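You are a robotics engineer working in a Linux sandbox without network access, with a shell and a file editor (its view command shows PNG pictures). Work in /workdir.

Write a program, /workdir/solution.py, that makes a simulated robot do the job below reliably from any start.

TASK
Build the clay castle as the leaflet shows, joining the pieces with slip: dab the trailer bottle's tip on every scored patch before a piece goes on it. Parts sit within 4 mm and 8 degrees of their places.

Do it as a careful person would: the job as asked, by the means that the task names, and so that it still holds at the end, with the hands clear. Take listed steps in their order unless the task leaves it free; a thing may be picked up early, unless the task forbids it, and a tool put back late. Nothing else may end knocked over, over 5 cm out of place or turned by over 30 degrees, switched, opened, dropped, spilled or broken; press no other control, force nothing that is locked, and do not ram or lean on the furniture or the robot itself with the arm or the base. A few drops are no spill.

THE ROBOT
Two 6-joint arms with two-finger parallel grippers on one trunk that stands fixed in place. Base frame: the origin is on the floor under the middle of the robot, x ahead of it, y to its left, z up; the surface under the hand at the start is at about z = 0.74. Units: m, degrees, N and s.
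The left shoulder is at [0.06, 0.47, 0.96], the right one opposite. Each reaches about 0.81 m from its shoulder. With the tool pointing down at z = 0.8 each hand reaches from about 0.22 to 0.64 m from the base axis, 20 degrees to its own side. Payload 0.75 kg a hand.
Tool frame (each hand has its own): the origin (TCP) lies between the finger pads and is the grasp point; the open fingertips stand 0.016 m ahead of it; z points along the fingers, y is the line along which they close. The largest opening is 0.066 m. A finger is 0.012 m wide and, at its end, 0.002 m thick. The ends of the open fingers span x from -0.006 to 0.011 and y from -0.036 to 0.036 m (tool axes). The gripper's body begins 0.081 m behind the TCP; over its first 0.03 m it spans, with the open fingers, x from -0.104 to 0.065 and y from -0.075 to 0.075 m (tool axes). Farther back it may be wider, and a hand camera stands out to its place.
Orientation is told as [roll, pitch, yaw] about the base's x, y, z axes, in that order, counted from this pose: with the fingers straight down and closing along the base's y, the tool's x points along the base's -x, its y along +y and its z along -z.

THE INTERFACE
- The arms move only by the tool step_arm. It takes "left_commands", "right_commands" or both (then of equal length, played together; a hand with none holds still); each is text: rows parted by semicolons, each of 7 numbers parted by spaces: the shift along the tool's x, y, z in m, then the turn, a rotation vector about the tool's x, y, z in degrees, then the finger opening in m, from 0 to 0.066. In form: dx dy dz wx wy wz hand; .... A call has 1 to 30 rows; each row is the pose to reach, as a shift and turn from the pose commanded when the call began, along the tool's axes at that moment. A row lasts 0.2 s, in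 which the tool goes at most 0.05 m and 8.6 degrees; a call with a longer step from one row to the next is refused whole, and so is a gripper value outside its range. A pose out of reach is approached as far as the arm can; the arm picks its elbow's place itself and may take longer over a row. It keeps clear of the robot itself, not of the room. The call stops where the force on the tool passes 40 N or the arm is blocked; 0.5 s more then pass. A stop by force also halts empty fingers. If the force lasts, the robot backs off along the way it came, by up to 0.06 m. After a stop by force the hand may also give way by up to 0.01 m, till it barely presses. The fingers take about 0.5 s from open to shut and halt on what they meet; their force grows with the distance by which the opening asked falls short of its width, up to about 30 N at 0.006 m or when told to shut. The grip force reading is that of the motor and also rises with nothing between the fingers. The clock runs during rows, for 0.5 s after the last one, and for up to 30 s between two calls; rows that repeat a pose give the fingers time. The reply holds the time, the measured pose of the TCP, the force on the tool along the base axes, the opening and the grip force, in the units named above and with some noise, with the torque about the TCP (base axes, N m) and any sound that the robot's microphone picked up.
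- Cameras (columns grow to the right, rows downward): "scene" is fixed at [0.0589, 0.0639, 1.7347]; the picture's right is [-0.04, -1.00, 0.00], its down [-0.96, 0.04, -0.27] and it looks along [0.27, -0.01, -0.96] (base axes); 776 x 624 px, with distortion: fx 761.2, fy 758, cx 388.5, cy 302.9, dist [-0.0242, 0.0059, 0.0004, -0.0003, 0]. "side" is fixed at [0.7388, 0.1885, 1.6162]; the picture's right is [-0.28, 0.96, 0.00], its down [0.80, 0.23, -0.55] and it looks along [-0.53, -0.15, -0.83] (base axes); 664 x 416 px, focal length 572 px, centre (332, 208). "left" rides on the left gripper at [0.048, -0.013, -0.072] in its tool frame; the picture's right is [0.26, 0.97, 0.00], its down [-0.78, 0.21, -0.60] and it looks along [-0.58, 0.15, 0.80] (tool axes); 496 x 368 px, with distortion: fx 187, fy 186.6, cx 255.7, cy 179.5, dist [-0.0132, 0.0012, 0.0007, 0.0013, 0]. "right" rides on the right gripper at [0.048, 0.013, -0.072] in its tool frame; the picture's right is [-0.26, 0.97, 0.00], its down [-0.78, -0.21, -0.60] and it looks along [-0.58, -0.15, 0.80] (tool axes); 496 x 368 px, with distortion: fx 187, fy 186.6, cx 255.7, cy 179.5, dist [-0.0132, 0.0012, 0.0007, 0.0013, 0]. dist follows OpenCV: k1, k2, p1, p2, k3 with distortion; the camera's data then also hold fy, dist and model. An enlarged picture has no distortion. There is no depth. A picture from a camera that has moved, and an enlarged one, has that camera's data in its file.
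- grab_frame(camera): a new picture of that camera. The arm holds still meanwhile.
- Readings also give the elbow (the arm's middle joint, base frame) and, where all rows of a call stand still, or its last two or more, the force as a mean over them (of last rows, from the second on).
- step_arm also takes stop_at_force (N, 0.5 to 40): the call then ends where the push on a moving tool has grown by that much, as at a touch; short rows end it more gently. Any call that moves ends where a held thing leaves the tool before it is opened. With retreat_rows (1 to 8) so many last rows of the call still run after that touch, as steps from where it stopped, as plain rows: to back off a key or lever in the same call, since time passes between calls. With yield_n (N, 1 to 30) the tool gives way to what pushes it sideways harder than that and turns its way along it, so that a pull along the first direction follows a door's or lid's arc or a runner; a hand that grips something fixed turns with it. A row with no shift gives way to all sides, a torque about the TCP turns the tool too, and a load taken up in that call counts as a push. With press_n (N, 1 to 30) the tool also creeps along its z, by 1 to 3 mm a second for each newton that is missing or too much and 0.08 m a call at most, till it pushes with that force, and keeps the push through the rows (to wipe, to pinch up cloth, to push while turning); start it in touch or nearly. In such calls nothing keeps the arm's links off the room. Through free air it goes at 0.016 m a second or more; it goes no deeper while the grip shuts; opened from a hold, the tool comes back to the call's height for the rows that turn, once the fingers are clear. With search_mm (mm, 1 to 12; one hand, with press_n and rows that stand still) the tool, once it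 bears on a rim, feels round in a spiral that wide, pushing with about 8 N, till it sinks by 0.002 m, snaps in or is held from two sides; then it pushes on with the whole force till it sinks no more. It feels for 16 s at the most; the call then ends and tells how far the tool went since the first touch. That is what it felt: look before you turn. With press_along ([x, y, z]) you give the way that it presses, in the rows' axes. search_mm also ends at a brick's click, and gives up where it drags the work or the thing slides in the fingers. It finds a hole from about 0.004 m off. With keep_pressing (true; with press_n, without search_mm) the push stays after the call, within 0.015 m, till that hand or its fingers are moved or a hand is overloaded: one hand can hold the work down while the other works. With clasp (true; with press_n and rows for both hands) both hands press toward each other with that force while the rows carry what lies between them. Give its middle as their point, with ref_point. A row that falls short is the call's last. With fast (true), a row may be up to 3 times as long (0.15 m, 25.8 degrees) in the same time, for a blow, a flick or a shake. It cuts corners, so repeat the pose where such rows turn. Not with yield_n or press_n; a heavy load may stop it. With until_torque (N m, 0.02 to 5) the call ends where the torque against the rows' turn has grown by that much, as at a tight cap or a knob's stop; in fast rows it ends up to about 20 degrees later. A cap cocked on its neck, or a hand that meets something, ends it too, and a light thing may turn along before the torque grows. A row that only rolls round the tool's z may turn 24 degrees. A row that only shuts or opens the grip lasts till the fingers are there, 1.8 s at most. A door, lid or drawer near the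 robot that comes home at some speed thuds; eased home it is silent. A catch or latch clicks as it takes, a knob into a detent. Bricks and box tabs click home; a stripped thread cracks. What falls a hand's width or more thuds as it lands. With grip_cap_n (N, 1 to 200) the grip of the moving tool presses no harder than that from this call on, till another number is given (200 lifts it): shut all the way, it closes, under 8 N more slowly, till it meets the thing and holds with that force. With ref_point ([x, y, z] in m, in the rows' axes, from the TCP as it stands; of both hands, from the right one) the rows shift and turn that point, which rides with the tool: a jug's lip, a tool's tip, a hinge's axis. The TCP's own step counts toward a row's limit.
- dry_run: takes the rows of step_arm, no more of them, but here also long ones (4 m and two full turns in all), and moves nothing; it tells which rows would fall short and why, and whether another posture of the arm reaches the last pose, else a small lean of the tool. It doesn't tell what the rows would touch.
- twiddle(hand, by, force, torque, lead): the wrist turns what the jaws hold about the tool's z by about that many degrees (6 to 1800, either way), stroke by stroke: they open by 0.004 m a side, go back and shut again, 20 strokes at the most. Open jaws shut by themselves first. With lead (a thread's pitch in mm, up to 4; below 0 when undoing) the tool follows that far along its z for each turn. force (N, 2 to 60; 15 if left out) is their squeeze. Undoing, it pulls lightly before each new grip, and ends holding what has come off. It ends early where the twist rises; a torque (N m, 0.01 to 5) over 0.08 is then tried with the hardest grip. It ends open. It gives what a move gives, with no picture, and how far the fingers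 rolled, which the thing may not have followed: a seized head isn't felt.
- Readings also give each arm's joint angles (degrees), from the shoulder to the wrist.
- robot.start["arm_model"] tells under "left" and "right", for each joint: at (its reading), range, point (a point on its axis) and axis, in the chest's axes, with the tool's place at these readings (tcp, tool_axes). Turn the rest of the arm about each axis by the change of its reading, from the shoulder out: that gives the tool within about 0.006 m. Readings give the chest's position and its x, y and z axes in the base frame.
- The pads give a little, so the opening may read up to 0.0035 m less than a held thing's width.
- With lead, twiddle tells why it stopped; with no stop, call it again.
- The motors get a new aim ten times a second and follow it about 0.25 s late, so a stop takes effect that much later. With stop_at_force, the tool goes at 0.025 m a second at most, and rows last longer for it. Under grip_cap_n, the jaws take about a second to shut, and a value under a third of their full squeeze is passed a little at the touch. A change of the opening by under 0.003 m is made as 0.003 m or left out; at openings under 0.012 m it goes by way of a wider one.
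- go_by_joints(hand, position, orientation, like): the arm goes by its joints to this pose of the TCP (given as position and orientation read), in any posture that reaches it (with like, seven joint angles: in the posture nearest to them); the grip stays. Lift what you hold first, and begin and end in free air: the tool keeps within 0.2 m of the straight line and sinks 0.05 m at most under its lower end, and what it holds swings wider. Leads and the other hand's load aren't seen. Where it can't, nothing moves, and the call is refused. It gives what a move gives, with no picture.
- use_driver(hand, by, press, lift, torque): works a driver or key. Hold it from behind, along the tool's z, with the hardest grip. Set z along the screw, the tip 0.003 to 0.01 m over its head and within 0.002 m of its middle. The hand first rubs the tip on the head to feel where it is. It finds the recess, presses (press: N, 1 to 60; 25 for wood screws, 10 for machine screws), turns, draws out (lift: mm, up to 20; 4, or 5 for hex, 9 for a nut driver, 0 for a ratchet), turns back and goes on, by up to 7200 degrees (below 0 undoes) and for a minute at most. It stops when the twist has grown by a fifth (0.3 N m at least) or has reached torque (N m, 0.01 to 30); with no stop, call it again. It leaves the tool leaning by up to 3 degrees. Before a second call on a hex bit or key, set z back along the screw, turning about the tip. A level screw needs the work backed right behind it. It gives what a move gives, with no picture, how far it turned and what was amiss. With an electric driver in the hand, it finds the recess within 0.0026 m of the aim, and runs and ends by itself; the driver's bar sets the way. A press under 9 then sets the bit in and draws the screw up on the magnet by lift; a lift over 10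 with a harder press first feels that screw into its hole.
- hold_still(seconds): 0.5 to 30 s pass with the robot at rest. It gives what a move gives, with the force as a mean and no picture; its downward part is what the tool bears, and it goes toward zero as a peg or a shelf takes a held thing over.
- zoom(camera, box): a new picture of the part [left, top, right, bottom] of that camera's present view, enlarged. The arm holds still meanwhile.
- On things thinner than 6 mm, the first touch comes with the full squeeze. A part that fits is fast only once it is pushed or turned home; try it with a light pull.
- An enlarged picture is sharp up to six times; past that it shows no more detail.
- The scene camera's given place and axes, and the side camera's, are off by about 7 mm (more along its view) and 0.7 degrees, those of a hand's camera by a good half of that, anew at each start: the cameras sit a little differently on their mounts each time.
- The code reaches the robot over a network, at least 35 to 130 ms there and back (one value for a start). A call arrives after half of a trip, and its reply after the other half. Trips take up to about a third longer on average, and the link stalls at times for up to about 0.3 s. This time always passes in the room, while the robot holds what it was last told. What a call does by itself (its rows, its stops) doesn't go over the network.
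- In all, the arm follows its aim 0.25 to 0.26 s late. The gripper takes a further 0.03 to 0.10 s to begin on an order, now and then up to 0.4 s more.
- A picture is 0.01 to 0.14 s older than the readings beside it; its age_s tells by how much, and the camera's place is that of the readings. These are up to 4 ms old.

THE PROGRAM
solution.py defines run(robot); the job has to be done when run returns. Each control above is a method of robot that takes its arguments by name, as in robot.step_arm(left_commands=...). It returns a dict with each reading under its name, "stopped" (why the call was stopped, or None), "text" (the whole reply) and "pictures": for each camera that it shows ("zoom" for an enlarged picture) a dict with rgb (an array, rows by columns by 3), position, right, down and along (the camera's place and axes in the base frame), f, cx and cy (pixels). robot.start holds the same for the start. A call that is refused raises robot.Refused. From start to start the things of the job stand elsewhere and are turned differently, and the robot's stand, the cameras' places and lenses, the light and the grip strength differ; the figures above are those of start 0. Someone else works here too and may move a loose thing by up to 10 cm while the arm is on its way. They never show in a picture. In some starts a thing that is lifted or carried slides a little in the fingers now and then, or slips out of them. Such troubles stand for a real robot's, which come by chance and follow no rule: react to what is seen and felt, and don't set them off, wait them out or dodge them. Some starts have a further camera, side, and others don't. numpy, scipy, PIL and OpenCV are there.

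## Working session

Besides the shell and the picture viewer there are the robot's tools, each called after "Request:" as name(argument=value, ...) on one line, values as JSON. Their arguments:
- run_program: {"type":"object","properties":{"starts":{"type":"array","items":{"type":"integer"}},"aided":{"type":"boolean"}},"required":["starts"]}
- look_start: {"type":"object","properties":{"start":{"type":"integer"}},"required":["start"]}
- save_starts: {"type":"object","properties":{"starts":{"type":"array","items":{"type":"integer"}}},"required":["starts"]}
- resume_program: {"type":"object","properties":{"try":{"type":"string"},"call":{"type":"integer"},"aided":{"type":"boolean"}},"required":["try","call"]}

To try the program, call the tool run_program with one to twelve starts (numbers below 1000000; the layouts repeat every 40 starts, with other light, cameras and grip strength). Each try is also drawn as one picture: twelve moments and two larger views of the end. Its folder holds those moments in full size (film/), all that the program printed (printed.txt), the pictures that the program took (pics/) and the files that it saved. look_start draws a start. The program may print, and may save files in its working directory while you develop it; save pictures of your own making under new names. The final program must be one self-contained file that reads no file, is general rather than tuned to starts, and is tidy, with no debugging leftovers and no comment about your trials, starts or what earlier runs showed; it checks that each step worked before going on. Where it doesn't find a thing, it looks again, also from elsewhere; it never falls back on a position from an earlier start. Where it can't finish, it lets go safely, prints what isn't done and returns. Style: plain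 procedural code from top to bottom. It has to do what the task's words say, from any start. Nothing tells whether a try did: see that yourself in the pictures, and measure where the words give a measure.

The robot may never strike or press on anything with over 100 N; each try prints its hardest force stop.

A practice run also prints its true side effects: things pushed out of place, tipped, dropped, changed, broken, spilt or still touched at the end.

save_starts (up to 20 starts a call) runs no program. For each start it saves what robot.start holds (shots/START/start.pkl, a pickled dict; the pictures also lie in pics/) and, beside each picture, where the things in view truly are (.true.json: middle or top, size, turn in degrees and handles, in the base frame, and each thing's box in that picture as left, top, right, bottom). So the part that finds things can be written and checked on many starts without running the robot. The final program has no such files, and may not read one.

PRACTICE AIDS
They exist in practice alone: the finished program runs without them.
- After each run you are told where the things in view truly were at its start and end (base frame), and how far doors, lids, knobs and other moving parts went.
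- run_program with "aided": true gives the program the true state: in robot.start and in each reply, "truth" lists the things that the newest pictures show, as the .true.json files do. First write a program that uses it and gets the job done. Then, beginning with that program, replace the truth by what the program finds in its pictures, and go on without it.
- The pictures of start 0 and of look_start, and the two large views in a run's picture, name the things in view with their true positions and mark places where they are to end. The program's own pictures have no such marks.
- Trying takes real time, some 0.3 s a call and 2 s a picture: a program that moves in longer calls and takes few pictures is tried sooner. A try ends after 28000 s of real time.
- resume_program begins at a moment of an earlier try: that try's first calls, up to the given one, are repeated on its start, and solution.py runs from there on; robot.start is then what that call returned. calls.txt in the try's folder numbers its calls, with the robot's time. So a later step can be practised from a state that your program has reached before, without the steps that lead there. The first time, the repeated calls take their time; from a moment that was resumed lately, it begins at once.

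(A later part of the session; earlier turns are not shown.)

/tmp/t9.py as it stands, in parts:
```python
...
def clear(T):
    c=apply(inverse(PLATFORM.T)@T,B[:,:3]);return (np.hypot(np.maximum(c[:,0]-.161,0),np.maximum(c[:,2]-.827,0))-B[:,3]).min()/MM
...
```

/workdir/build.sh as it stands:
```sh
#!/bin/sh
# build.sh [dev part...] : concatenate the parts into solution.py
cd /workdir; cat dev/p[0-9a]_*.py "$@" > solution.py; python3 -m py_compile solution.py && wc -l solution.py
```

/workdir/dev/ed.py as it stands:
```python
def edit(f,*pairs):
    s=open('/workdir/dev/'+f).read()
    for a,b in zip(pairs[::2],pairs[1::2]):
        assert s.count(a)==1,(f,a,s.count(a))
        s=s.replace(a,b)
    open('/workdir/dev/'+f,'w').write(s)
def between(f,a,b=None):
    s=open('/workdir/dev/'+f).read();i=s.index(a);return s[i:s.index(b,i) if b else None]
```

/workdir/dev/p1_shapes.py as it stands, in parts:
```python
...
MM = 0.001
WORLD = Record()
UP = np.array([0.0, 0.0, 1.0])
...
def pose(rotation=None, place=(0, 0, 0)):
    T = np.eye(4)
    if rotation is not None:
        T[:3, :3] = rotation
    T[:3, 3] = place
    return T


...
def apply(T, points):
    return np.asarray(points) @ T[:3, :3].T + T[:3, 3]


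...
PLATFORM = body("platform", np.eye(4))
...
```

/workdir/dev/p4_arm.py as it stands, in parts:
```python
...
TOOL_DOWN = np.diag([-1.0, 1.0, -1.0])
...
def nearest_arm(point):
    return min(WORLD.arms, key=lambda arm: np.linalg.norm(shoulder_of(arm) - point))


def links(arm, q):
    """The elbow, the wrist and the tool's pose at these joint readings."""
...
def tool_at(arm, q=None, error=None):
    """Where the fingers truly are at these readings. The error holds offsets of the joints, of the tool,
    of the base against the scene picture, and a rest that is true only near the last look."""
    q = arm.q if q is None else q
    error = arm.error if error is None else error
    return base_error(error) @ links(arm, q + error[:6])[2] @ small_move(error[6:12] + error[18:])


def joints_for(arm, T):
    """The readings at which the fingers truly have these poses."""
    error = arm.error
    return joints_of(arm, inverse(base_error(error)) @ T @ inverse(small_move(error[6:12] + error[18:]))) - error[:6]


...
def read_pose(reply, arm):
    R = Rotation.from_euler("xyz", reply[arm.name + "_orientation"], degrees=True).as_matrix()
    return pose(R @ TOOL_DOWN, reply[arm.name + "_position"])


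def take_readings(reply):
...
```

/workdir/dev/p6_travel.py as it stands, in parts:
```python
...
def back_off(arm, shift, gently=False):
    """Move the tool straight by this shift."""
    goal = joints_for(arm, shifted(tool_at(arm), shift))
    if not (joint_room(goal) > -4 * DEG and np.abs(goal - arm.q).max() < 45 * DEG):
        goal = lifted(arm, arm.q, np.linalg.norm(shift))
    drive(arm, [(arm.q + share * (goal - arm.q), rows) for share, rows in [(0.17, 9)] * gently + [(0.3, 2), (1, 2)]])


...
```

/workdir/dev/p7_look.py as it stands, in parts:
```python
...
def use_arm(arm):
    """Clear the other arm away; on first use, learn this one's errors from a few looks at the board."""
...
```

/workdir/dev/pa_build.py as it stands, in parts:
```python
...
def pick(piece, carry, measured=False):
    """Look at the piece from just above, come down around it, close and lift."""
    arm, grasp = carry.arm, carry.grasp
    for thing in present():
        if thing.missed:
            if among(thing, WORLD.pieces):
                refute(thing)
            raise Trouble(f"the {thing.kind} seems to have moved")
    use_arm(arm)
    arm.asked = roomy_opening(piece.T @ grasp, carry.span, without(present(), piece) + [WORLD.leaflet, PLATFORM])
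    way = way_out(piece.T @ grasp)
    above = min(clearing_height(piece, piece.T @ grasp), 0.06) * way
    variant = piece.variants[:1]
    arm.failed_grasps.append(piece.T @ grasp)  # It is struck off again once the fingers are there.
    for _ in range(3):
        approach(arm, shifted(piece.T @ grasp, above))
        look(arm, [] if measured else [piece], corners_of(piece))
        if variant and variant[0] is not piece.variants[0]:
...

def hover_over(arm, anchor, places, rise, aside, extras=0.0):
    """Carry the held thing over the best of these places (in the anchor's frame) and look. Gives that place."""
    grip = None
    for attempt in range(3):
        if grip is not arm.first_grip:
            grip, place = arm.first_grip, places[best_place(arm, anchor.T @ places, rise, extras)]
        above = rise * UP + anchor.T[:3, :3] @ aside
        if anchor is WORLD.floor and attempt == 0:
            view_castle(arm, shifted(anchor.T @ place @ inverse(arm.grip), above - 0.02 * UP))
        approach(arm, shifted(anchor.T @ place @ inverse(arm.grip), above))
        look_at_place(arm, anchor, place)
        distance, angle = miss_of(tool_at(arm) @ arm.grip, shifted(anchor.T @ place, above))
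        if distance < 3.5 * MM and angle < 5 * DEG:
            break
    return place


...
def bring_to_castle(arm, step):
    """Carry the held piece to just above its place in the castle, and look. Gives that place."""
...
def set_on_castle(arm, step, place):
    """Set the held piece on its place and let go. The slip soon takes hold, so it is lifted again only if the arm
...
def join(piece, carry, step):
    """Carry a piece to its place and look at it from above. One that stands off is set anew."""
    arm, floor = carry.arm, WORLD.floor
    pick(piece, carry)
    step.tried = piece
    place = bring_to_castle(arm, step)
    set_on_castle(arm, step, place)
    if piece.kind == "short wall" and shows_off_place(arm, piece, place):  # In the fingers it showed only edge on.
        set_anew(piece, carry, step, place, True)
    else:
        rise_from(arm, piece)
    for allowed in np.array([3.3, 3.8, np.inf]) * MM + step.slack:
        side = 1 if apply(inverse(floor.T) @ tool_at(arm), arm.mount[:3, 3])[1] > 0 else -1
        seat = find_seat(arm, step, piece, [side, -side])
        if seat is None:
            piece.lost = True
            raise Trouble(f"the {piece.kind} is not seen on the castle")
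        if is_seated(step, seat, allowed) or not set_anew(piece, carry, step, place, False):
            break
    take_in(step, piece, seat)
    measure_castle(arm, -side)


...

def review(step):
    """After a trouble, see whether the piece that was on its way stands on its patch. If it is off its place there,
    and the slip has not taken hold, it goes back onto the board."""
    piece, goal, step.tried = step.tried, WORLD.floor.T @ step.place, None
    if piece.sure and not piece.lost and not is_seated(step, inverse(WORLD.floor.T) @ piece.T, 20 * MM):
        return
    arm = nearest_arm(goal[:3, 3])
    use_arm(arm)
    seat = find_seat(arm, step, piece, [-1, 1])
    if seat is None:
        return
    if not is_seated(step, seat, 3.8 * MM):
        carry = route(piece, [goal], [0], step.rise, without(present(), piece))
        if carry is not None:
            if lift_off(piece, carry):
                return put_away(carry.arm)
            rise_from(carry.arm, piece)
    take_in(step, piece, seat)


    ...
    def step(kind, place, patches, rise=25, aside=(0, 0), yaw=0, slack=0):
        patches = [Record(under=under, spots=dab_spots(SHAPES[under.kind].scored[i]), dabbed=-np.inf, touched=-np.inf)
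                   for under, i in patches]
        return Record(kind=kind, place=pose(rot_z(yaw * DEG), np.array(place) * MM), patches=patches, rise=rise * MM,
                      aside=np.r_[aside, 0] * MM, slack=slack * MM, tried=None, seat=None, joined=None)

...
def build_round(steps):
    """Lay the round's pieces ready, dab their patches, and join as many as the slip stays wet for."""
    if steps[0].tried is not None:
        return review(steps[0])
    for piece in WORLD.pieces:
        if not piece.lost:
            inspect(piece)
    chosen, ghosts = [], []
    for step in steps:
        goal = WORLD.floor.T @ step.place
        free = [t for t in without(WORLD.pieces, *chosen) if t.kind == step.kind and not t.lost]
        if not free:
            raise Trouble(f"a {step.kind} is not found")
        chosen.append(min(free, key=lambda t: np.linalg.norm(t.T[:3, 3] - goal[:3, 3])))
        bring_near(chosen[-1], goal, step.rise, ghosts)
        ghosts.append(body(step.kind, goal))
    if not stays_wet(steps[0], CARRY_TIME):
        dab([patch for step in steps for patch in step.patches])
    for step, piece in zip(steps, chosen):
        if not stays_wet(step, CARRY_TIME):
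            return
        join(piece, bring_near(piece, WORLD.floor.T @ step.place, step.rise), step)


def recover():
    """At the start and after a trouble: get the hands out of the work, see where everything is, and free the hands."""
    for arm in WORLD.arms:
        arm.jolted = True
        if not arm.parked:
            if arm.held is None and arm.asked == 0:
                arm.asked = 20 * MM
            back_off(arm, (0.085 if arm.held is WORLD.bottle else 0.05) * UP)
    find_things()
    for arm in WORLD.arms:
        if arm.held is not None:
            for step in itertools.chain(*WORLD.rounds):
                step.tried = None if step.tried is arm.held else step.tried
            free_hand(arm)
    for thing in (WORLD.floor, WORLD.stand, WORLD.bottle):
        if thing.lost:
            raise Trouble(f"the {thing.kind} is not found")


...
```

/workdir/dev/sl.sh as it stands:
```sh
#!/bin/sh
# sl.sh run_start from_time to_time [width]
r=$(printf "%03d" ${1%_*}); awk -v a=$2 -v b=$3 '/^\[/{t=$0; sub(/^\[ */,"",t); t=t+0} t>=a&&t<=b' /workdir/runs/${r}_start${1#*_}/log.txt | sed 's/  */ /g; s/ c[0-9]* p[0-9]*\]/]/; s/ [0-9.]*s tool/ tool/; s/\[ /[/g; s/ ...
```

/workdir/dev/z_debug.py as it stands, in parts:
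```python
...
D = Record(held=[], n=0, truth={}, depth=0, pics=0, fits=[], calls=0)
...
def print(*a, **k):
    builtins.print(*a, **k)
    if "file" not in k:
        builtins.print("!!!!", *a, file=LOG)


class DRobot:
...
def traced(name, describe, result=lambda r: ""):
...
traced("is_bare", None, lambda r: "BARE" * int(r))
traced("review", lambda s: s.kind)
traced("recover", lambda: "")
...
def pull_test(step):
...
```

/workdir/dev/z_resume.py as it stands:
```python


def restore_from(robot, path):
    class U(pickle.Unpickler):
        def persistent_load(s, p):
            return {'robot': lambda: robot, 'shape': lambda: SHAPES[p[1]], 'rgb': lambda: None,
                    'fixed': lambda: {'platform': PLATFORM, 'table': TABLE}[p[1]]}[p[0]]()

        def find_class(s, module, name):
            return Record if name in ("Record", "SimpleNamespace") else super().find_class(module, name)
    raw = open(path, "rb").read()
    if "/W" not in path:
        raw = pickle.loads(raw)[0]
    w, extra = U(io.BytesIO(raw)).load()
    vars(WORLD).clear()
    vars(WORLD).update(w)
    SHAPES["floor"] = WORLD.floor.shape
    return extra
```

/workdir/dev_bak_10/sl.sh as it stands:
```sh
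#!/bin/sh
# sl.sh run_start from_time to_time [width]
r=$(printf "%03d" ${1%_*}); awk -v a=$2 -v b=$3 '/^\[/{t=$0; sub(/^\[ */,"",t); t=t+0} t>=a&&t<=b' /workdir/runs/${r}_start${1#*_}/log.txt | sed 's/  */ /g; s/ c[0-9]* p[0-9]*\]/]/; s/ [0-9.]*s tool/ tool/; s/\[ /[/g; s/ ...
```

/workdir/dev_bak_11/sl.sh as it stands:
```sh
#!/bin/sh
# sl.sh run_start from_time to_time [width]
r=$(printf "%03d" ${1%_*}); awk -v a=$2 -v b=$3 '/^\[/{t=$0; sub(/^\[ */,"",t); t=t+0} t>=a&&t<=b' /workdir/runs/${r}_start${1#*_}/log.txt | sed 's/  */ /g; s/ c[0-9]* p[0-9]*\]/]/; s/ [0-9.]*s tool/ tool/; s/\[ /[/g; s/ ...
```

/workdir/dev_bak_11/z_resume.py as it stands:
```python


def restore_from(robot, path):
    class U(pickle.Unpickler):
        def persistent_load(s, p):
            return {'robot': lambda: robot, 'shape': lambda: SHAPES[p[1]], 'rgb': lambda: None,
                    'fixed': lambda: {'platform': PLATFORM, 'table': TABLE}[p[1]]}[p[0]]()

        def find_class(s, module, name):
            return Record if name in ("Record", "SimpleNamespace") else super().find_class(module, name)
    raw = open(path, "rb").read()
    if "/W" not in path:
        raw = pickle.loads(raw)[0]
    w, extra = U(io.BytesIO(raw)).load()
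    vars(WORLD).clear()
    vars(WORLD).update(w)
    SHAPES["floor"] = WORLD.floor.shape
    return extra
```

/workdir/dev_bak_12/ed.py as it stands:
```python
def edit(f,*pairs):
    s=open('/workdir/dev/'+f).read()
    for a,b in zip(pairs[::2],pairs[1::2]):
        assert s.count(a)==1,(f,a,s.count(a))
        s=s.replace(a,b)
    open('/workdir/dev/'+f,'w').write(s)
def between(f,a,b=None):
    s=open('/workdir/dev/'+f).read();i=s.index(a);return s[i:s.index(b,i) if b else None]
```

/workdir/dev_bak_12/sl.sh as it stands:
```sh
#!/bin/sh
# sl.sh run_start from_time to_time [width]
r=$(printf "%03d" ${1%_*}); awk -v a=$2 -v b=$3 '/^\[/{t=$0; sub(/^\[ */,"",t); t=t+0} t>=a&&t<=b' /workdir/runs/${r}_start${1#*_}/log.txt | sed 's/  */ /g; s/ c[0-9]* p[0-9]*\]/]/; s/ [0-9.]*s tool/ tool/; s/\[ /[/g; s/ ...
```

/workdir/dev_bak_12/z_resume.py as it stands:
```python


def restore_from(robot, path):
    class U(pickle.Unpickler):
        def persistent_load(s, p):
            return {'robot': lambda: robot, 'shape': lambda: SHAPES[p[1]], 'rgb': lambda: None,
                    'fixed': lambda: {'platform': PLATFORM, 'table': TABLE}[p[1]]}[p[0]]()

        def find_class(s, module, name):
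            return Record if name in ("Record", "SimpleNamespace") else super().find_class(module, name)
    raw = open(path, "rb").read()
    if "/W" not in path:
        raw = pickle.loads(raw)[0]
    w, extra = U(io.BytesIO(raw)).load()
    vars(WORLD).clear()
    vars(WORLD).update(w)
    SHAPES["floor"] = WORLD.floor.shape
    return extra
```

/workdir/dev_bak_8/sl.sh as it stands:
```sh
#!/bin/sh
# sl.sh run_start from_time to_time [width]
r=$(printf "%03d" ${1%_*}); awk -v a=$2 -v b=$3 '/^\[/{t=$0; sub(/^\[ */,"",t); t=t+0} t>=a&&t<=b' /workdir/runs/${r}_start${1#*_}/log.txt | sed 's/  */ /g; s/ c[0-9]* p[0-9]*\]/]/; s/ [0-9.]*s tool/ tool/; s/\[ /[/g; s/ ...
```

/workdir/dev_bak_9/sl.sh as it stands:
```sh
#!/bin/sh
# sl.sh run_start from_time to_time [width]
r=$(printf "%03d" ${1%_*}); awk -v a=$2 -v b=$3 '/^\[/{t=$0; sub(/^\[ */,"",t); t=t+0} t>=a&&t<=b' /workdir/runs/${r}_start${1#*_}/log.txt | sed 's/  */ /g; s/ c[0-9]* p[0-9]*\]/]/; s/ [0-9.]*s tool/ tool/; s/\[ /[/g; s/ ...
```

```bash
cd /workdir/dev; cat > /tmp/e.py <<'E'
from ed import *
edit('pa_build.py',
'''    place = bring_to_castle(arm, step)
    set_on_castle(arm, step, place)
    if piece.kind''','''    try:
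        place = bring_to_castle(arm, step)
        set_on_castle(arm, step, place)
    except Trouble:
        if piece.lost and np.linalg.norm((tool_at(arm) @ arm.grip - floor.T @ step.place)[:2, 3]) < 0.03:
            get_clear(arm)
            review(step, arm)
        raise
    if piece.kind''',
'def review(step):','def review(step, arm):',
'''    arm = nearest_arm(goal[:3, 3])
    use_arm(arm)
''','''    use_arm(arm)
''',
'        return review(steps[0])\n','        return review(steps[0], nearest_arm(apply(WORLD.floor.T, steps[0].place[:3, 3])))\n',
'''            if arm.held is None and arm.asked == 0:
                arm.asked = 20 * MM
            back_off(arm, (0.085 if arm.held is WORLD.bottle else 0.05) * UP)
''','''            get_clear(arm)
''',
'''def hover_over(''','''def get_clear(arm):
    if arm.held is None and arm.asked == 0:
        arm.asked = 20 * MM
    back_off(arm, (0.085 if arm.held is WORLD.bottle else 0.05) * UP)


def hover_over(''')
edit('z_debug.py','traced("review", lambda s: s.kind)','traced("review", lambda s, a: s.kind)')
E
PYTHONPATH=. python3 /tmp/e.py; cat > /tmp/res.py <<'E'


def run(robot):
    robot = DRobot(robot)
    restore_from(robot, "/workdir/runs/065_start6167/W0203.pkl")
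    PLATFORM.T[0, 3] = 0.22 - np.mean([links(arm, joints_for(arm, pose(TOOL_DOWN, (0.22, 0, 0.8))))[2][0, 3] for arm in WORLD.arms])
    for n in range(4):
        try:
            if n:
                recover()
            while WORLD.rounds[1][0].joined is None:
                build_round(WORLD.rounds[1])
            break
        except Trouble as trouble:
            print(f"{WORLD.time:.0f} s: {trouble}")
    pull_test(WORLD.rounds[1][0])
E
cd ..; ./build.sh dev/z_debug.py dev/z_resume.py /tmp/res.py
```

```text
2941 solution.py
```

Request:
resume_program(try="runs/065_start6167", call=203, aided=true)

```text
start 6167: the program crashed; ended at 491 s after 67 calls; force stops 0; side effects: none; picture: runs/066_start6167/film.png
truly, at the start (base frame, m): castle floor middle [0.418, -0.07, 0.753], turned -90.0 degrees; gate wall middle [0.373, 0.12, 0.776], turned -90.0 degrees; window wall middle [0.445, 0.105, 0.776], turned -90.0 degrees; short wall middle [0.266, -0.047, 0.776], turned 63.0 degrees; round tower middle [0.258, 0.25, 0.783], turned -80.0 degrees; cone roof middle [0.344, -0.212, 0.769], turned -11.0 degrees; short wall middle [0.391, 0.047, 0.776], turned 175.0 degrees; round tower middle [0.475, 0.205, 0.783], turned -34.0 degrees; cone roof middle [0.256, -0.263, 0.769], turned -90.0 degrees; battlement roof middle [0.425, -0.248, 0.758], turned -90.0 degrees; square turret middle [0.311, 0.144, 0.762], turned -61.0 degrees; pyramid spire middle [0.361, -0.283, 0.765], turned 3.0 degrees; slip trailer bottle middle [0.395, -0.355, 0.829], turned -90.0 degrees; trailer stand middle [0.395, -0.355, 0.786], turned -90.0 degrees; clay pieces board middle [0.365, -0.07, 0.744], turned -90.0 degrees; castle leaflet middle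 [0.622, -0.09, 0.873], turned -90.0 degrees
truly, at the end (base frame, m): castle floor middle [0.416, -0.071, 0.753], turned -90.0 degrees; gate wall middle [0.401, -0.071, 0.786], turned -90.0 degrees; window wall middle [0.445, -0.07, 0.786], turned -90.0 degrees; short wall middle [0.423, -0.109, 0.786], turned -1.0 degrees; round tower middle [0.258, 0.25, 0.783], turned -80.0 degrees; cone roof middle [0.344, -0.212, 0.769], turned -11.0 degrees; short wall middle [0.423, -0.034, 0.786], turned 179.0 degrees; round tower middle [0.475, 0.205, 0.783], turned -34.0 degrees; cone roof middle [0.256, -0.263, 0.769], turned -90.0 degrees; battlement roof middle [0.423, -0.071, 0.823], turned -90.0 degrees; square turret middle [0.311, 0.144, 0.762], turned -61.0 degrees; pyramid spire middle [0.361, -0.283, 0.765], turned 3.0 degrees; clay pieces board middle [0.365, -0.07, 0.744], turned -90.0 degrees; castle leaflet middle [0.622, -0.09, 0.873], turned -90.0 degrees; right table drawer middle [0.458, 0.035, 0.633], slid to 0.0 (shut 0.0, open 0.32); slip trailer bottle middle [0.393, -0.356, 0.829], turned -89.0 degrees
truly, parts that move: right table drawer slides from 0 (shut) to 320 (open) mm: 0 at the start, 0 to 0 on the way, 0 at the end
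Traceback (most recent call last):
  File "solution.py", line 2941, in run
    pull_test(WORLD.rounds[1][0])
    ~~~~~~~~~^^^^^^^^^^^^^^^^^^^^
  File "solution.py", line 2854, in pull_test
    drive(arm, [(joints_for(arm, shifted(tool_at(arm), 16 * MM * UP)), 6)])
    ~~~~~^^^^^^^^^^^^^^^^^^^^^^^^^^^^^^^^^^^^^^^^^^^^^^^^^^^^^^^^^^^^^^^^^^
  File "solution.py", line 956, in drive
    send(arm, poses)
    ~~~~^^^^^^^^^^^^
  File "solution.py", line 933, in send
    raise Trouble(f"the {arm.name} hand lost its hold" if dropped else
<run_path>.Trouble: the right arm stopped: stopped in row 4 (right hand): the held thing left the tool; the commanded pose is now the measured one
```

```bash
cd /workdir; sed -n 241,247p runs/065_start6167/calls.txt; cat > /tmp/res.py <<'E'


def run(robot):
    robot = DRobot(robot)
    arm, (piece,), *_ = restore_from(robot, "/workdir/runs/065_start6167/L072.pkl")
    PLATFORM.T[0, 3] = 0.22 - np.mean([links(a, joints_for(a, pose(TOOL_DOWN, (0.22, 0, 0.8))))[2][0, 3] for a in WORLD.arms])
    take_readings(robot.start)
    arm.command, arm.asked, arm.lag, arm.way, arm.adrift = read_pose(robot.start, arm), 0.0, np.zeros(6), np.zeros(6), True
    arm.failed_grasps.clear()
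    piece.lost, step = True, WORLD.rounds[1][0]
    step.tried, D.last_release = piece, None
    print(robot.start["text"][:200], (tool_at(arm) - WORLD.floor.T @ step.place)[:3, 3])
    get_clear(arm)
    review(step, arm)
    for n in range(4):
        try:
            recover()
            while WORLD.rounds[1][0].joined is None:
                build_round(WORLD.rounds[1])
            break
        except Trouble as trouble:
            print(f"{WORLD.time:.0f} s: {trouble}")
    pull_test(WORLD.rounds[1][0])
E
./build.sh dev/z_debug.py dev/z_resume.py /tmp/res.py; grep -n 'recover' runs/065_start6167/log.txt | sed -n 2p
```

```text
241 423.1 s step_arm
242 424.5 s step_arm
243 425.9 s step_arm
244 429.5 s step_arm
245 430.9 s step_arm
246 435.3 s step_arm
247 435.3 s grab_frame
2948 solution.py
213:[  430 c244 p81] recover 
```

```bash
cd /workdir; cat build.sh; ls dev; wc -l solution.py; ls runs | tail -20; cat /tmp/res.py
```

```text
#!/bin/sh
# build.sh [dev part...] : concatenate the parts into solution.py
cd /workdir; cat dev/p[0-9a]_*.py "$@" > solution.py; python3 -m py_compile solution.py && wc -l solution.py
ages.py
bare.py
cams.pkl
carrystat.py
claytest.py
dabpics.py
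data.py
dbg.py
dettest.py
dettest2.py
dragstat.py
drops.py
dropstat.py
droptest.py
e1.py
e10.py
e2.py
e3.py
e4.py
e5.py
e6.py
e7.py
e8.py
e9.py
ed.py
fingerset.py
fingertest.py
floormove.py
floortrace.py
full0.pkl
hbshow.py
heldbench.py
heldjumps.py
heldpic.py
heldstat.py
heldtry.py
joinerr.py
joinstat.py
k0.py
lk.py
mock.py
moved.py
ov.py
p1_shapes.py
p2_vision.py
p3_survey.py
p4_arm.py
p5_identify.py
p6_travel.py
p7_look.py
p8_locate.py
p9_route.py
pa_build.py
padstat.py
plans.py
raw.py
refine.py
relstat.py
retouch.py
rp.py
score.py
seats.py
seats2.py
seatstat.py
sl.sh
tooltrace.py
touchstat.py
wallbench.py
x1.py
x10.py
x2.py
x3.py
x4.py
x5.py
x6.py
x7.py
x8.py
x9.py
z_debug.py
z_resume.py
2948 solution.py
063_start6153
063_start6154
063_start6155
063_start6156
063_start6157
063_start6158
063_start6159
065_start6136
065_start6154
065_start6160
065_start6161
065_start6162
065_start6163
065_start6164
065_start6165
065_start6166
065_start6167
065_start6168
065_start6169
066_start6167


def run(robot):
    robot = DRobot(robot)
    arm, (piece,), *_ = restore_from(robot, "/workdir/runs/065_start6167/L072.pkl")
    PLATFORM.T[0, 3] = 0.22 - np.mean([links(a, joints_for(a, pose(TOOL_DOWN, (0.22, 0, 0.8))))[2][0, 3] for a in WORLD.arms])
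    take_readings(robot.start)
    arm.command, arm.asked, arm.lag, arm.way, arm.adrift = read_pose(robot.start, arm), 0.0, np.zeros(6), np.zeros(6), True
    arm.failed_grasps.clear()
    piece.lost, step = True, WORLD.rounds[1][0]
    step.tried, D.last_release = piece, None
    print(robot.start["text"][:200], (tool_at(arm) - WORLD.floor.T @ step.place)[:3, 3])
    get_clear(arm)
    review(step, arm)
    for n in range(4):
        try:
            recover()
            while WORLD.rounds[1][0].joined is None:
                build_round(WORLD.rounds[1])
            break
        except Trouble as trouble:
            print(f"{WORLD.time:.0f} s: {trouble}")
    pull_test(WORLD.rounds[1][0])
```

Request:
resume_program(try="runs/065_start6167", call=244, aided=true)

```text
start 6167: the program crashed; ended at 571 s after 72 calls; force stops 0; side effects: castle deck on the floor; picture: runs/067_start6167/film.png
truly, at the start (base frame, m): castle floor middle [0.418, -0.07, 0.753], turned -90.0 degrees; gate wall middle [0.373, 0.12, 0.776], turned -90.0 degrees; window wall middle [0.445, 0.105, 0.776], turned -90.0 degrees; short wall middle [0.266, -0.047, 0.776], turned 63.0 degrees; round tower middle [0.258, 0.25, 0.783], turned -80.0 degrees; cone roof middle [0.344, -0.212, 0.769], turned -11.0 degrees; short wall middle [0.391, 0.047, 0.776], turned 175.0 degrees; round tower middle [0.475, 0.205, 0.783], turned -34.0 degrees; cone roof middle [0.256, -0.263, 0.769], turned -90.0 degrees; battlement roof middle [0.425, -0.248, 0.758], turned -90.0 degrees; square turret middle [0.311, 0.144, 0.762], turned -61.0 degrees; pyramid spire middle [0.361, -0.283, 0.765], turned 3.0 degrees; slip trailer bottle middle [0.395, -0.355, 0.829],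 turned -90.0 degrees; trailer stand middle [0.395, -0.355, 0.786], turned -90.0 degrees; clay pieces board middle [0.365, -0.07, 0.744], turned -90.0 degrees; castle leaflet middle [0.622, -0.09, 0.873], turned -90.0 degrees
truly, at the end (base frame, m): castle floor middle [0.418, -0.071, 0.753], turned -90.0 degrees; gate wall middle [0.402, -0.071, 0.786], turned -90.0 degrees; window wall middle [0.446, -0.07, 0.786], turned -90.0 degrees; short wall middle [0.425, -0.109, 0.786], turned -1.0 degrees; round tower middle [0.258, 0.25, 0.783], turned -80.0 degrees; cone roof middle [0.344, -0.212, 0.769], turned -11.0 degrees; short wall middle [0.424, -0.034, 0.786], turned 179.0 degrees; round tower middle [0.475, 0.205, 0.783], turned -34.0 degrees; cone roof middle [0.256, -0.263, 0.769], turned -90.0 degrees; battlement roof middle [0.431, -0.519, 0.009], turned -143.0 degrees; square turret middle [0.311, 0.144, 0.762], turned -61.0 degrees; pyramid spire middle [0.361, -0.283, 0.765], turned 3.0 degrees; clay pieces board middle [0.365, -0.07, 0.744], turned -90.0 degrees; right table drawer middle [0.458, 0.035, 0.633], slid to 0.0 (shut 0.0, open 0.32); wire scoring tool middle [0.523, 0.209, 0.746], turned -86.0 degrees; castle leaflet middle [0.622, -0.09, 0.873], turned -90.0 degrees
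truly, parts that move: right table drawer slides from 0 (shut) to 320 (open) mm: 0 at the start, 0 to 0 on the way, 0 at the end
t: 429.0
left_position: [0.3018, 0.5999, 0.9981]
left_orientation: [-0.1, -0.3, -0.2]
left_ft_force: [0.2, 0.1, -0.4]
left_torque: [0.01, 0.0, -0.05]
left_opening: 0.034
left_grip_force: 0.1
left_join [-0.   0.   0.1]
442 s: the right arm stopped: stopped in row 16 (right hand): the held thing left the tool; the commanded pose is now the measured one
498 s: the roof is not where it seemed to lie
543 s: the roof is not where it seemed to lie
571 s: the roof is not where the left hand expected it
Traceback (most recent call last):
  File "solution.py", line 2948, in run
    pull_test(WORLD.rounds[1][0])
    ~~~~~~~~~^^^^^^^^^^^^^^^^^^^^
  File "solution.py", line 2834, in pull_test
    arm, grip, width = step.held_as
                       ^^^^^^^^^^^^
AttributeError: 'types.SimpleNamespace' object has no attribute 'held_as'
```

```bash
cd /workdir/dev; sh sl.sh 67_6167 400 600 200 | head -80; ls ../runs/067_start6167 ../runs/067_start6167/film; cat ../runs/067_start6167/calls.txt | sed -n 240,262p | cut -c1-200
```

```text
[430] review roof
[430] measure_castle -1
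[432] L1 r q0.27 h tool[0.1 -0.1 -0.5][0. 0 0.] roof(337,0.34,0.34)[0. 0. 0.][0. 0. 0.] floor(228,0.53,0.53)[0. 0. 0.][0. 0. 0.] true-mine [-17.7 17.1 64.6]
[432] measure_castle 1
[436] L2 r q0.24 h tool[0. 0. -0.][0. 0. 0.] roof(362,0.30,0.25)[0. 0. 0.][0. 0. 0.] floor(307,0.50,0.49)[0. 0. 0.][0. 0. 0.] true-mine [5.3 3.1 71.6]
[436] recover 
!!!! 442 s: the right arm stopped: stopped in row 16 (right hand): the held thing left the tool; the commanded pose is now the measured one
[442] recover 
[446] P3 3.3s lost ['roof'] tipped [('bottle', 0), ('tower', 1), ('tower', 1), ('cone', 1)] unknown []
[454] L4 l q1.11 h tool[-0.6 0.3 -0.4][-0.1 0. 0.]
[454] P5 51.9s lost [] tipped [('bottle', 0), ('roof', 153), ('tower', 1), ('tower', 1), ('cone', 1)] unknown []
[454] ROUND ['roof']
[486] L6 l q0.16 h tool[0. 0 0.3][0. 0. -0.] roof(327,0.19,0.10)[0. 0. 0.][0. 0. 0.]
[490] L7 l q0.92 h tool[0.4 0.3 -0.1][0. 0.1 0.] MISSED roof(118,0.17)
[492] L8 l q0.41 h tool[-0.1 -0.1 0.][0. 0 -0.] roof(164,0.43,0.21)[0. 0. 0.][0. 0. 0.] MISSED roof(164,0.43)
[494] L9 l q0.91 h tool[0.4 0 -0.][0.1 0. -0.1] MISSED roof(127,0.18)
[498] L10 l q0.24 h tool[0.1 0.2 -0.][0. 0.1 0.] roof(315,0.27,0.07)[0. 0. 0.][0. 0. 0.] MISSED roof(315,0.27)
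!!!! 498 s: the roof is not where it seemed to lie
[498] recover 
[504] P11 3.3s lost ['roof'] tipped [('bottle', 0), ('tower', 1), ('tower', 1), ('cone', 1)] unknown []
[514] L12 l q1.07 h tool[-0.1 0 0.][0. 0. 0.]
[515] L13 l q1.11 h tool[-0.4 0.2 -0.1][0 -0.1 0.]
[515] P14 6.8s lost [] tipped [('bottle', 0), ('roof', 127), ('tower', 1), ('tower', 1), ('cone', 1)] unknown []
[515] ROUND ['roof']
[529] L15 r q1.04 h tool[0.5 -0.2 -0.7][0.1 0.1 -0.]
[532] L16 r q0.01 h tool[-0.2 0. 0.3][0 0 -0.] roof(318,0.29,0.22)[0. 0. 0.][0. 0. 0.]
[534] L17 r q1.04 h tool[0. -0.2 -0.2][0.1 0.1 0.]
[536] L18 r q0.01 h tool[0. 0.1 0.1][0 0 -0.] roof(289,0.38,0.21)[0. 0. 0.][0. 0. 0.]
[539] L19 r q1.02 h tool[0.3 0. -0.1][0.1 0 0.]
[543] L20 r q0.04 h tool[0 -0.1 0.1][0 0 -0.] roof(256,0.31,0.21)[0. 0. 0.][0. 0. 0.]
!!!! 543 s: the roof is not where it seemed to lie
[543] recover 
[549] P21 3.2s lost ['roof'] tipped [('bottle', 0), ('tower', 1), ('tower', 1), ('cone', 1)] unknown []
[557] L22 l q1.11 h tool[-0.4 -0.2 -0.1][0 -0.1 -0.]
[557] P23 0.3s lost ['roof'] tipped [('bottle', 0), ('tower', 1), ('tower', 1), ('cone', 1)] unknown []
[559] L24 l q0.90 h tool[0.8 -0.1 0.2][0. 0. -0.1]
[559] P25 7.1s lost [] tipped [('bottle', 0), ('tower', 1), ('tower', 1), ('cone', 1)] unknown []
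[559] ROUND ['roof']
[559] pick roof left tilt 30 at [412.9 56. 748.] cost 3.7 
[571] miss [0.5 2. -2.1][0.2 0 -0.] F [1.6, -0.8, 2.4]
[571] L26 l q0.11 h tool[0 0.1 -0.1][0 0. 0.] roof(549,0.13,0.09)[0. 0. 0.][0. 0. 0.]
!!!! 571 s: the roof is not where the left hand expected it
../runs/067_start6167:
L001.jpg
L001.pkl
L002.jpg
L002.pkl
L004.jpg
L004.pkl
L006.jpg
L006.pkl
L007.jpg
L007.pkl
L008.jpg
L008.pkl
L009.jpg
L009.pkl
L010.jpg
L010.pkl
L012.jpg
L012.pkl
L013.jpg
L013.pkl
L015.jpg
L015.pkl
L016.jpg
L016.pkl
L017.jpg
L017.pkl
L018.jpg
L018.pkl
L019.jpg
L019.pkl
L020.jpg
L020.pkl
L022.jpg
L022.pkl
L024.jpg
L024.pkl
L026.jpg
L026.pkl
P003.jpg
P003.pkl
P005.jpg
P005.pkl
P011.jpg
P011.pkl
P014.jpg
P014.pkl
P021.jpg
P021.pkl
P023.jpg
P023.pkl
P025.jpg
P025.pkl
W0019.pkl
W0043.pkl
W0070.pkl
calls.txt
fault.txt
film
film.png
log.txt
pics
printed.txt
solution.py

../runs/067_start6167/film:
00_357s.png
01_377s.png
02_398s.png
03_421s.png
04_444s.png
05_446s.png
06_446s.png
07_487s.png
08_505s.png
09_531s.png
10_549s.png
11_571s.png
240 420.8 s zoom
241 423.1 s step_arm
242 424.5 s step_arm
243 425.9 s step_arm
244 429.0 s step_arm
245 430.4 s step_arm
246 432.2 s step_arm
247 432.3 s zoom
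248 436.3 s step_arm
249 436.4 s zoom
250 438.2 s step_arm
251 442.4 s step_arm
252 443.8 s step_arm
253 445.8 s step_arm
254 445.8 s grab_frame
255 445.9 s zoom
256 446.0 s zoom
257 446.1 s zoom
258 446.1 s zoom
259 446.2 s zoom
260 446.3 s zoom
261 446.3 s zoom
262 454.1 s step_arm
```

View /workdir/runs/067_start6167/film.png

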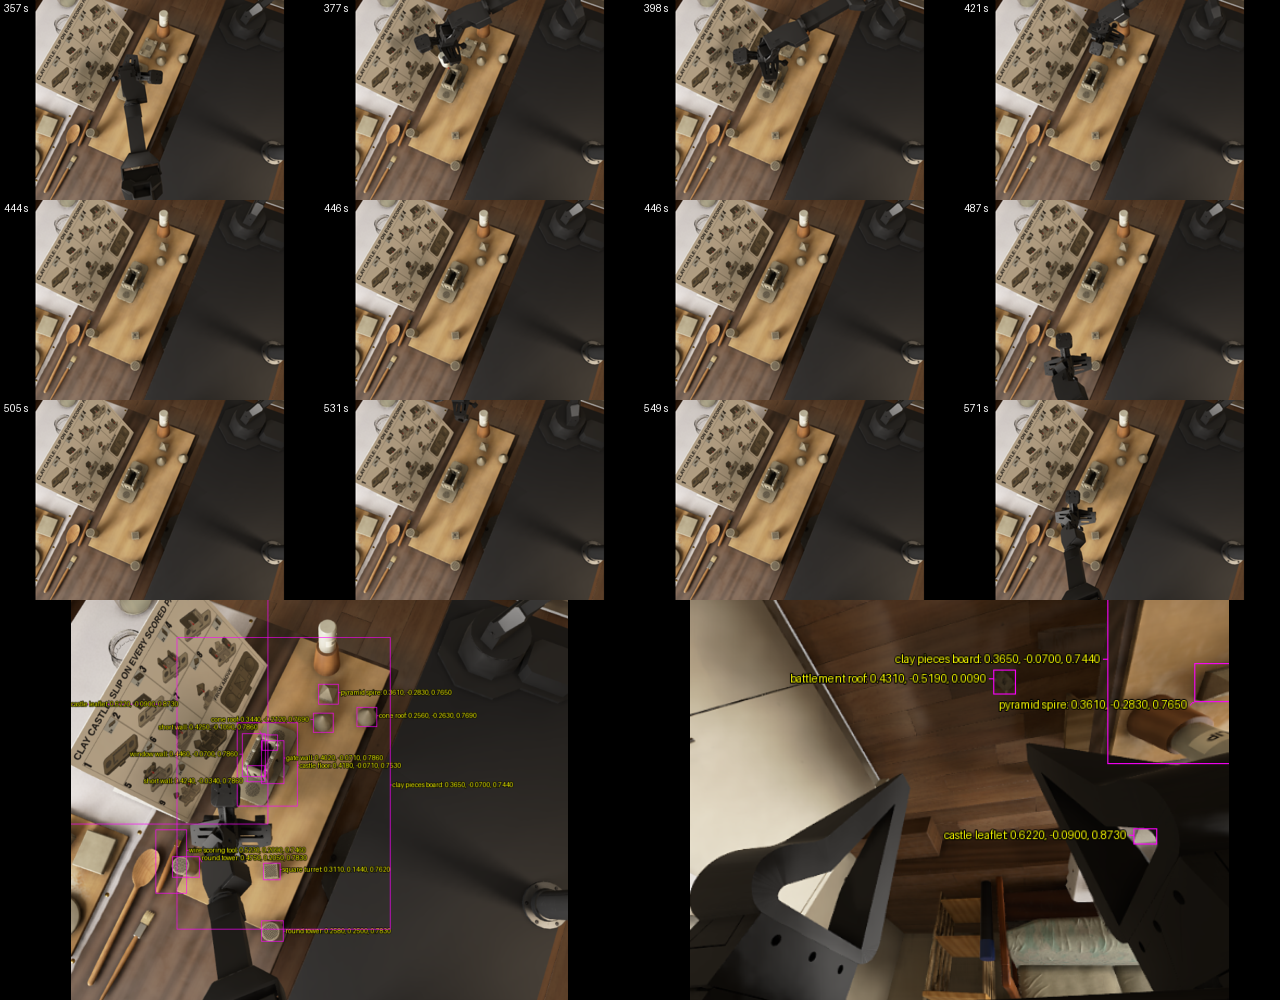

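```bash
cd /workdir/dev; sh sl.sh 65_6167 415 450 200 | head -30; sed -n 240,250p ../runs/065_start6167/calls.txt; grep -n "def join" -A78 pa_build.py
```

```text
[418] miss [1.8 -0.6 3.1][0.1 -0.5 -0.3] F [1.4, -0.5, 2.5]
[418] L71 r q0.74 h tool[0 -0.5 1.2][-0.1 0 -0.] roof(435,0.76,0.55)[0 0.3 -0.][0 0. -0.2]
[421] miss [0.1 -0.2 0.2][0.1 0.1 -0.2] F [1.2, 0.8, 2.5]
[421] L72 r q0.76 h tool[-0.1 0 0.1][0 0 0.] roof(447,0.78,0.57)[0 -0.1 -0.][0 0. -0.]
[423] miss [0.3 0.1 0.6][-0.1 0.2 0.] F [0.6, 0.0, 3.3]
[424] fingers 0.0 -> 57.1
[426] bring_to_castle roof
!!!! 430 s: the right hand lost its hold
[430] recover 
[435] P73 3.6s lost ['roof'] tipped [('bottle', 0), ('tower', 1), ('tower', 1), ('cone', 1)] unknown []
[444] L74 l q1.10 h tool[-0.7 0.4 -0.4][-0.1 0. -0.]
[444] P75 53.3s lost [] tipped [('bottle', 0), ('roof', 110), ('tower', 1), ('tower', 1), ('cone', 1)] unknown []
[444] ROUND ['roof']
240 420.8 s zoom
241 423.1 s step_arm
242 424.5 s step_arm
243 425.9 s step_arm
244 429.5 s step_arm
245 430.9 s step_arm
246 435.3 s step_arm
247 435.3 s grab_frame
248 435.4 s zoom
249 435.5 s zoom
250 435.6 s zoom
355:def join(piece, carry, step):
356-    """Carry a piece to its place and look at it from above. One that stands off is set anew."""
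357-    arm, floor = carry.arm, WORLD.floor
358-    pick(piece, carry)
359-    step.tried = piece
360-    try:
361-        place = bring_to_castle(arm, step)
362-        set_on_castle(arm, step, place)
363-    except Trouble:
364-        if piece.lost and np.linalg.norm((tool_at(arm) @ arm.grip - floor.T @ step.place)[:2, 3]) < 0.03:
365-            get_clear(arm)
366-            review(step, arm)
367-        raise
368-    if piece.kind == "short wall" and shows_off_place(arm, piece, place):  # In the fingers it showed only edge on.
369-        set_anew(piece, carry, step, place, True)
370-    else:
371-        rise_from(arm, piece)
372-    for allowed in np.array([3.3, 3.8, np.inf]) * MM + step.slack:
373-        side = 1 if apply(inverse(floor.T) @ tool_at(arm), arm.mount[:3, 3])[1] > 0 else -1
374-        seat = find_seat(arm, step, piece, [side, -side])
375-        if seat is None:
376-            piece.lost = True
377-            raise Trouble(f"the {piece.kind} is not seen on the castle")
378-        if is_seated(step, seat, allowed) or not set_anew(piece, carry, step, place, False):
379-            break
380-    take_in(step, piece, seat)
381-    measure_castle(arm, -side)
382-
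383-
384-def is_near(kind, T, goal, allowed):
385-    twist = twist_between(goal, T)
386-    return (np.linalg.norm(twist[:2]) < allowed and abs(twist[2]) < 4 * MM and np.linalg.norm(twist[3:5]) < 5 * DEG
387-            and abs(twist[5]) * (SHAPES[kind].turns > 0) < 1.5 * DEG + allowed * 1.2 * DEG / MM)
388-
389-
390-def is_seated(step, seat, allowed):
391-    return any(is_near(step.kind, seat, place, allowed) for place in step.place @ likes_of(SHAPES[step.kind]))
392-
393-
394:def joined_steps():
395-    return [step for step in itertools.chain(*WORLD.rounds) if step.joined]
396-
397-
398-def shape_castle():
399-    """The floor's solid takes in the pieces that are joined to it."""
400-    parts = [convex(apply(step.seat, part.corners) / MM)
401-             for step in joined_steps() for part in SHAPES[step.kind].parts]
402-    WORLD.floor.shape = SHAPES["floor"] = solid(BARE_FLOOR.parts + parts, turns=1)
403-
404-
405-def take_in(step, piece, seat):
406-    """From now on the piece is part of the castle."""
407-    step.seat, step.joined = seat, WORLD.time
408-    WORLD.things, WORLD.pieces = without(WORLD.things, piece), without(WORLD.pieces, piece)
409-    shape_castle()
410-
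411-
412-def measure_castle(arm, side, loose=()):
413-    """Look at the castle from above one side, and measure the seats of its pieces, and the poses of loose ones
414-    that stand on it, against the floor's rim."""
415-    floor, steps, loose = WORLD.floor, joined_steps(), list(loose)
416-    corners = corners_of(floor, *loose)
417-    height = corners[:, 2].max() - floor.T[2, 3]
418-    middle = apply(floor.T, [0, 0, 0.5 * height])
419-    marks = np.vstack([apply(floor.T, FLOOR_ENDS)] + [apply(t.T, [0, 0, t.shape.height]) for t in 2 * loose])
420-    go_view(arm, middle, 0.15 + 0.5 * height, UP + 0.4 * side * floor.T[:3, 1], marks)
421-    view = look(arm, loose + [floor], corners, 0.4, widths=(1, 1, 3.2, 3.2))
422-    plate, pieces = body("bare floor", floor.T), [body(step.kind, floor.T @ step.seat) for step in steps]
423-    freedoms = [freedom([piece], loose_spread(piece, 0.7)) for piece in pieces + loose]
424-    before = [piece.T for piece in pieces + loose]
425-    fit(view, [plate] + pieces + loose, [freedom(None, spread(2, 0.25), middle)] + freedoms,
426-        [PLATFORM, WORLD.leaflet], without(present(), floor, *loose), 3, False)
427-    for piece, T in zip(pieces + loose, before):
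428-        piece.T = twisted(T, 0.6 * twist_between(T, piece.T) * (min(plate.firm, piece.match) > 0.45), T[:3, 3])
429-    for step, piece in zip(steps, pieces):
430-        step.seat = inverse(floor.T) @ piece.T
431-    shape_castle()
432-
433-
434-def find_seat(arm, step, piece, sides):
435-    """How a loose piece stands on the step's place, seen from the first of these sides that tells; else None."""
436-    last = vars(piece).copy()
437-    if piece.lost or not is_seated(step, inverse(WORLD.floor.T) @ piece.T, 14 * MM):
438-        piece.T = WORLD.floor.T @ max(step.place @ likes_of(piece.shape),
439-                                      key=lambda place: np.sum((WORLD.floor.T @ place * piece.T)[:3, :3]))
440-    piece.lost, piece.flat, piece.sure, piece.known = False, True, True, True
441-    for side in sides:
442-        try:
443-            measure_castle(arm, side, [piece])
444-        except Trouble:
445-            continue
446-        if is_seated(step, inverse(WORLD.floor.T) @ piece.T, 14 * MM):
447-            return inverse(WORLD.floor.T) @ piece.T
448-    vars(piece).update(last)
449-    return None
450-
451-
452-def review(step, arm):
453-    """After a trouble, see whether the piece that was on its way stands on its patch. If it is off its place there,
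454-    and the slip has not taken hold, it goes back onto the board."""
455-    piece, goal, step.tried = step.tried, WORLD.floor.T @ step.place, None
456-    if piece.sure and not piece.lost and not is_seated(step, inverse(WORLD.floor.T) @ piece.T, 20 * MM):
457-        return
458-    use_arm(arm)
459-    seat = find_seat(arm, step, piece, [-1, 1])
460-    if seat is None:
461-        return
462-    if not is_seated(step, seat, 3.8 * MM):
463-        carry = route(piece, [goal], [0], step.rise, without(present(), piece))
464-        if carry is not None:
465-            if lift_off(piece, carry):
466-                return put_away(carry.arm)
467-            rise_from(carry.arm, piece)
468-    take_in(step, piece, seat)
469-
470-
471-# ---------------------------------------------------------------- slip
472-
```

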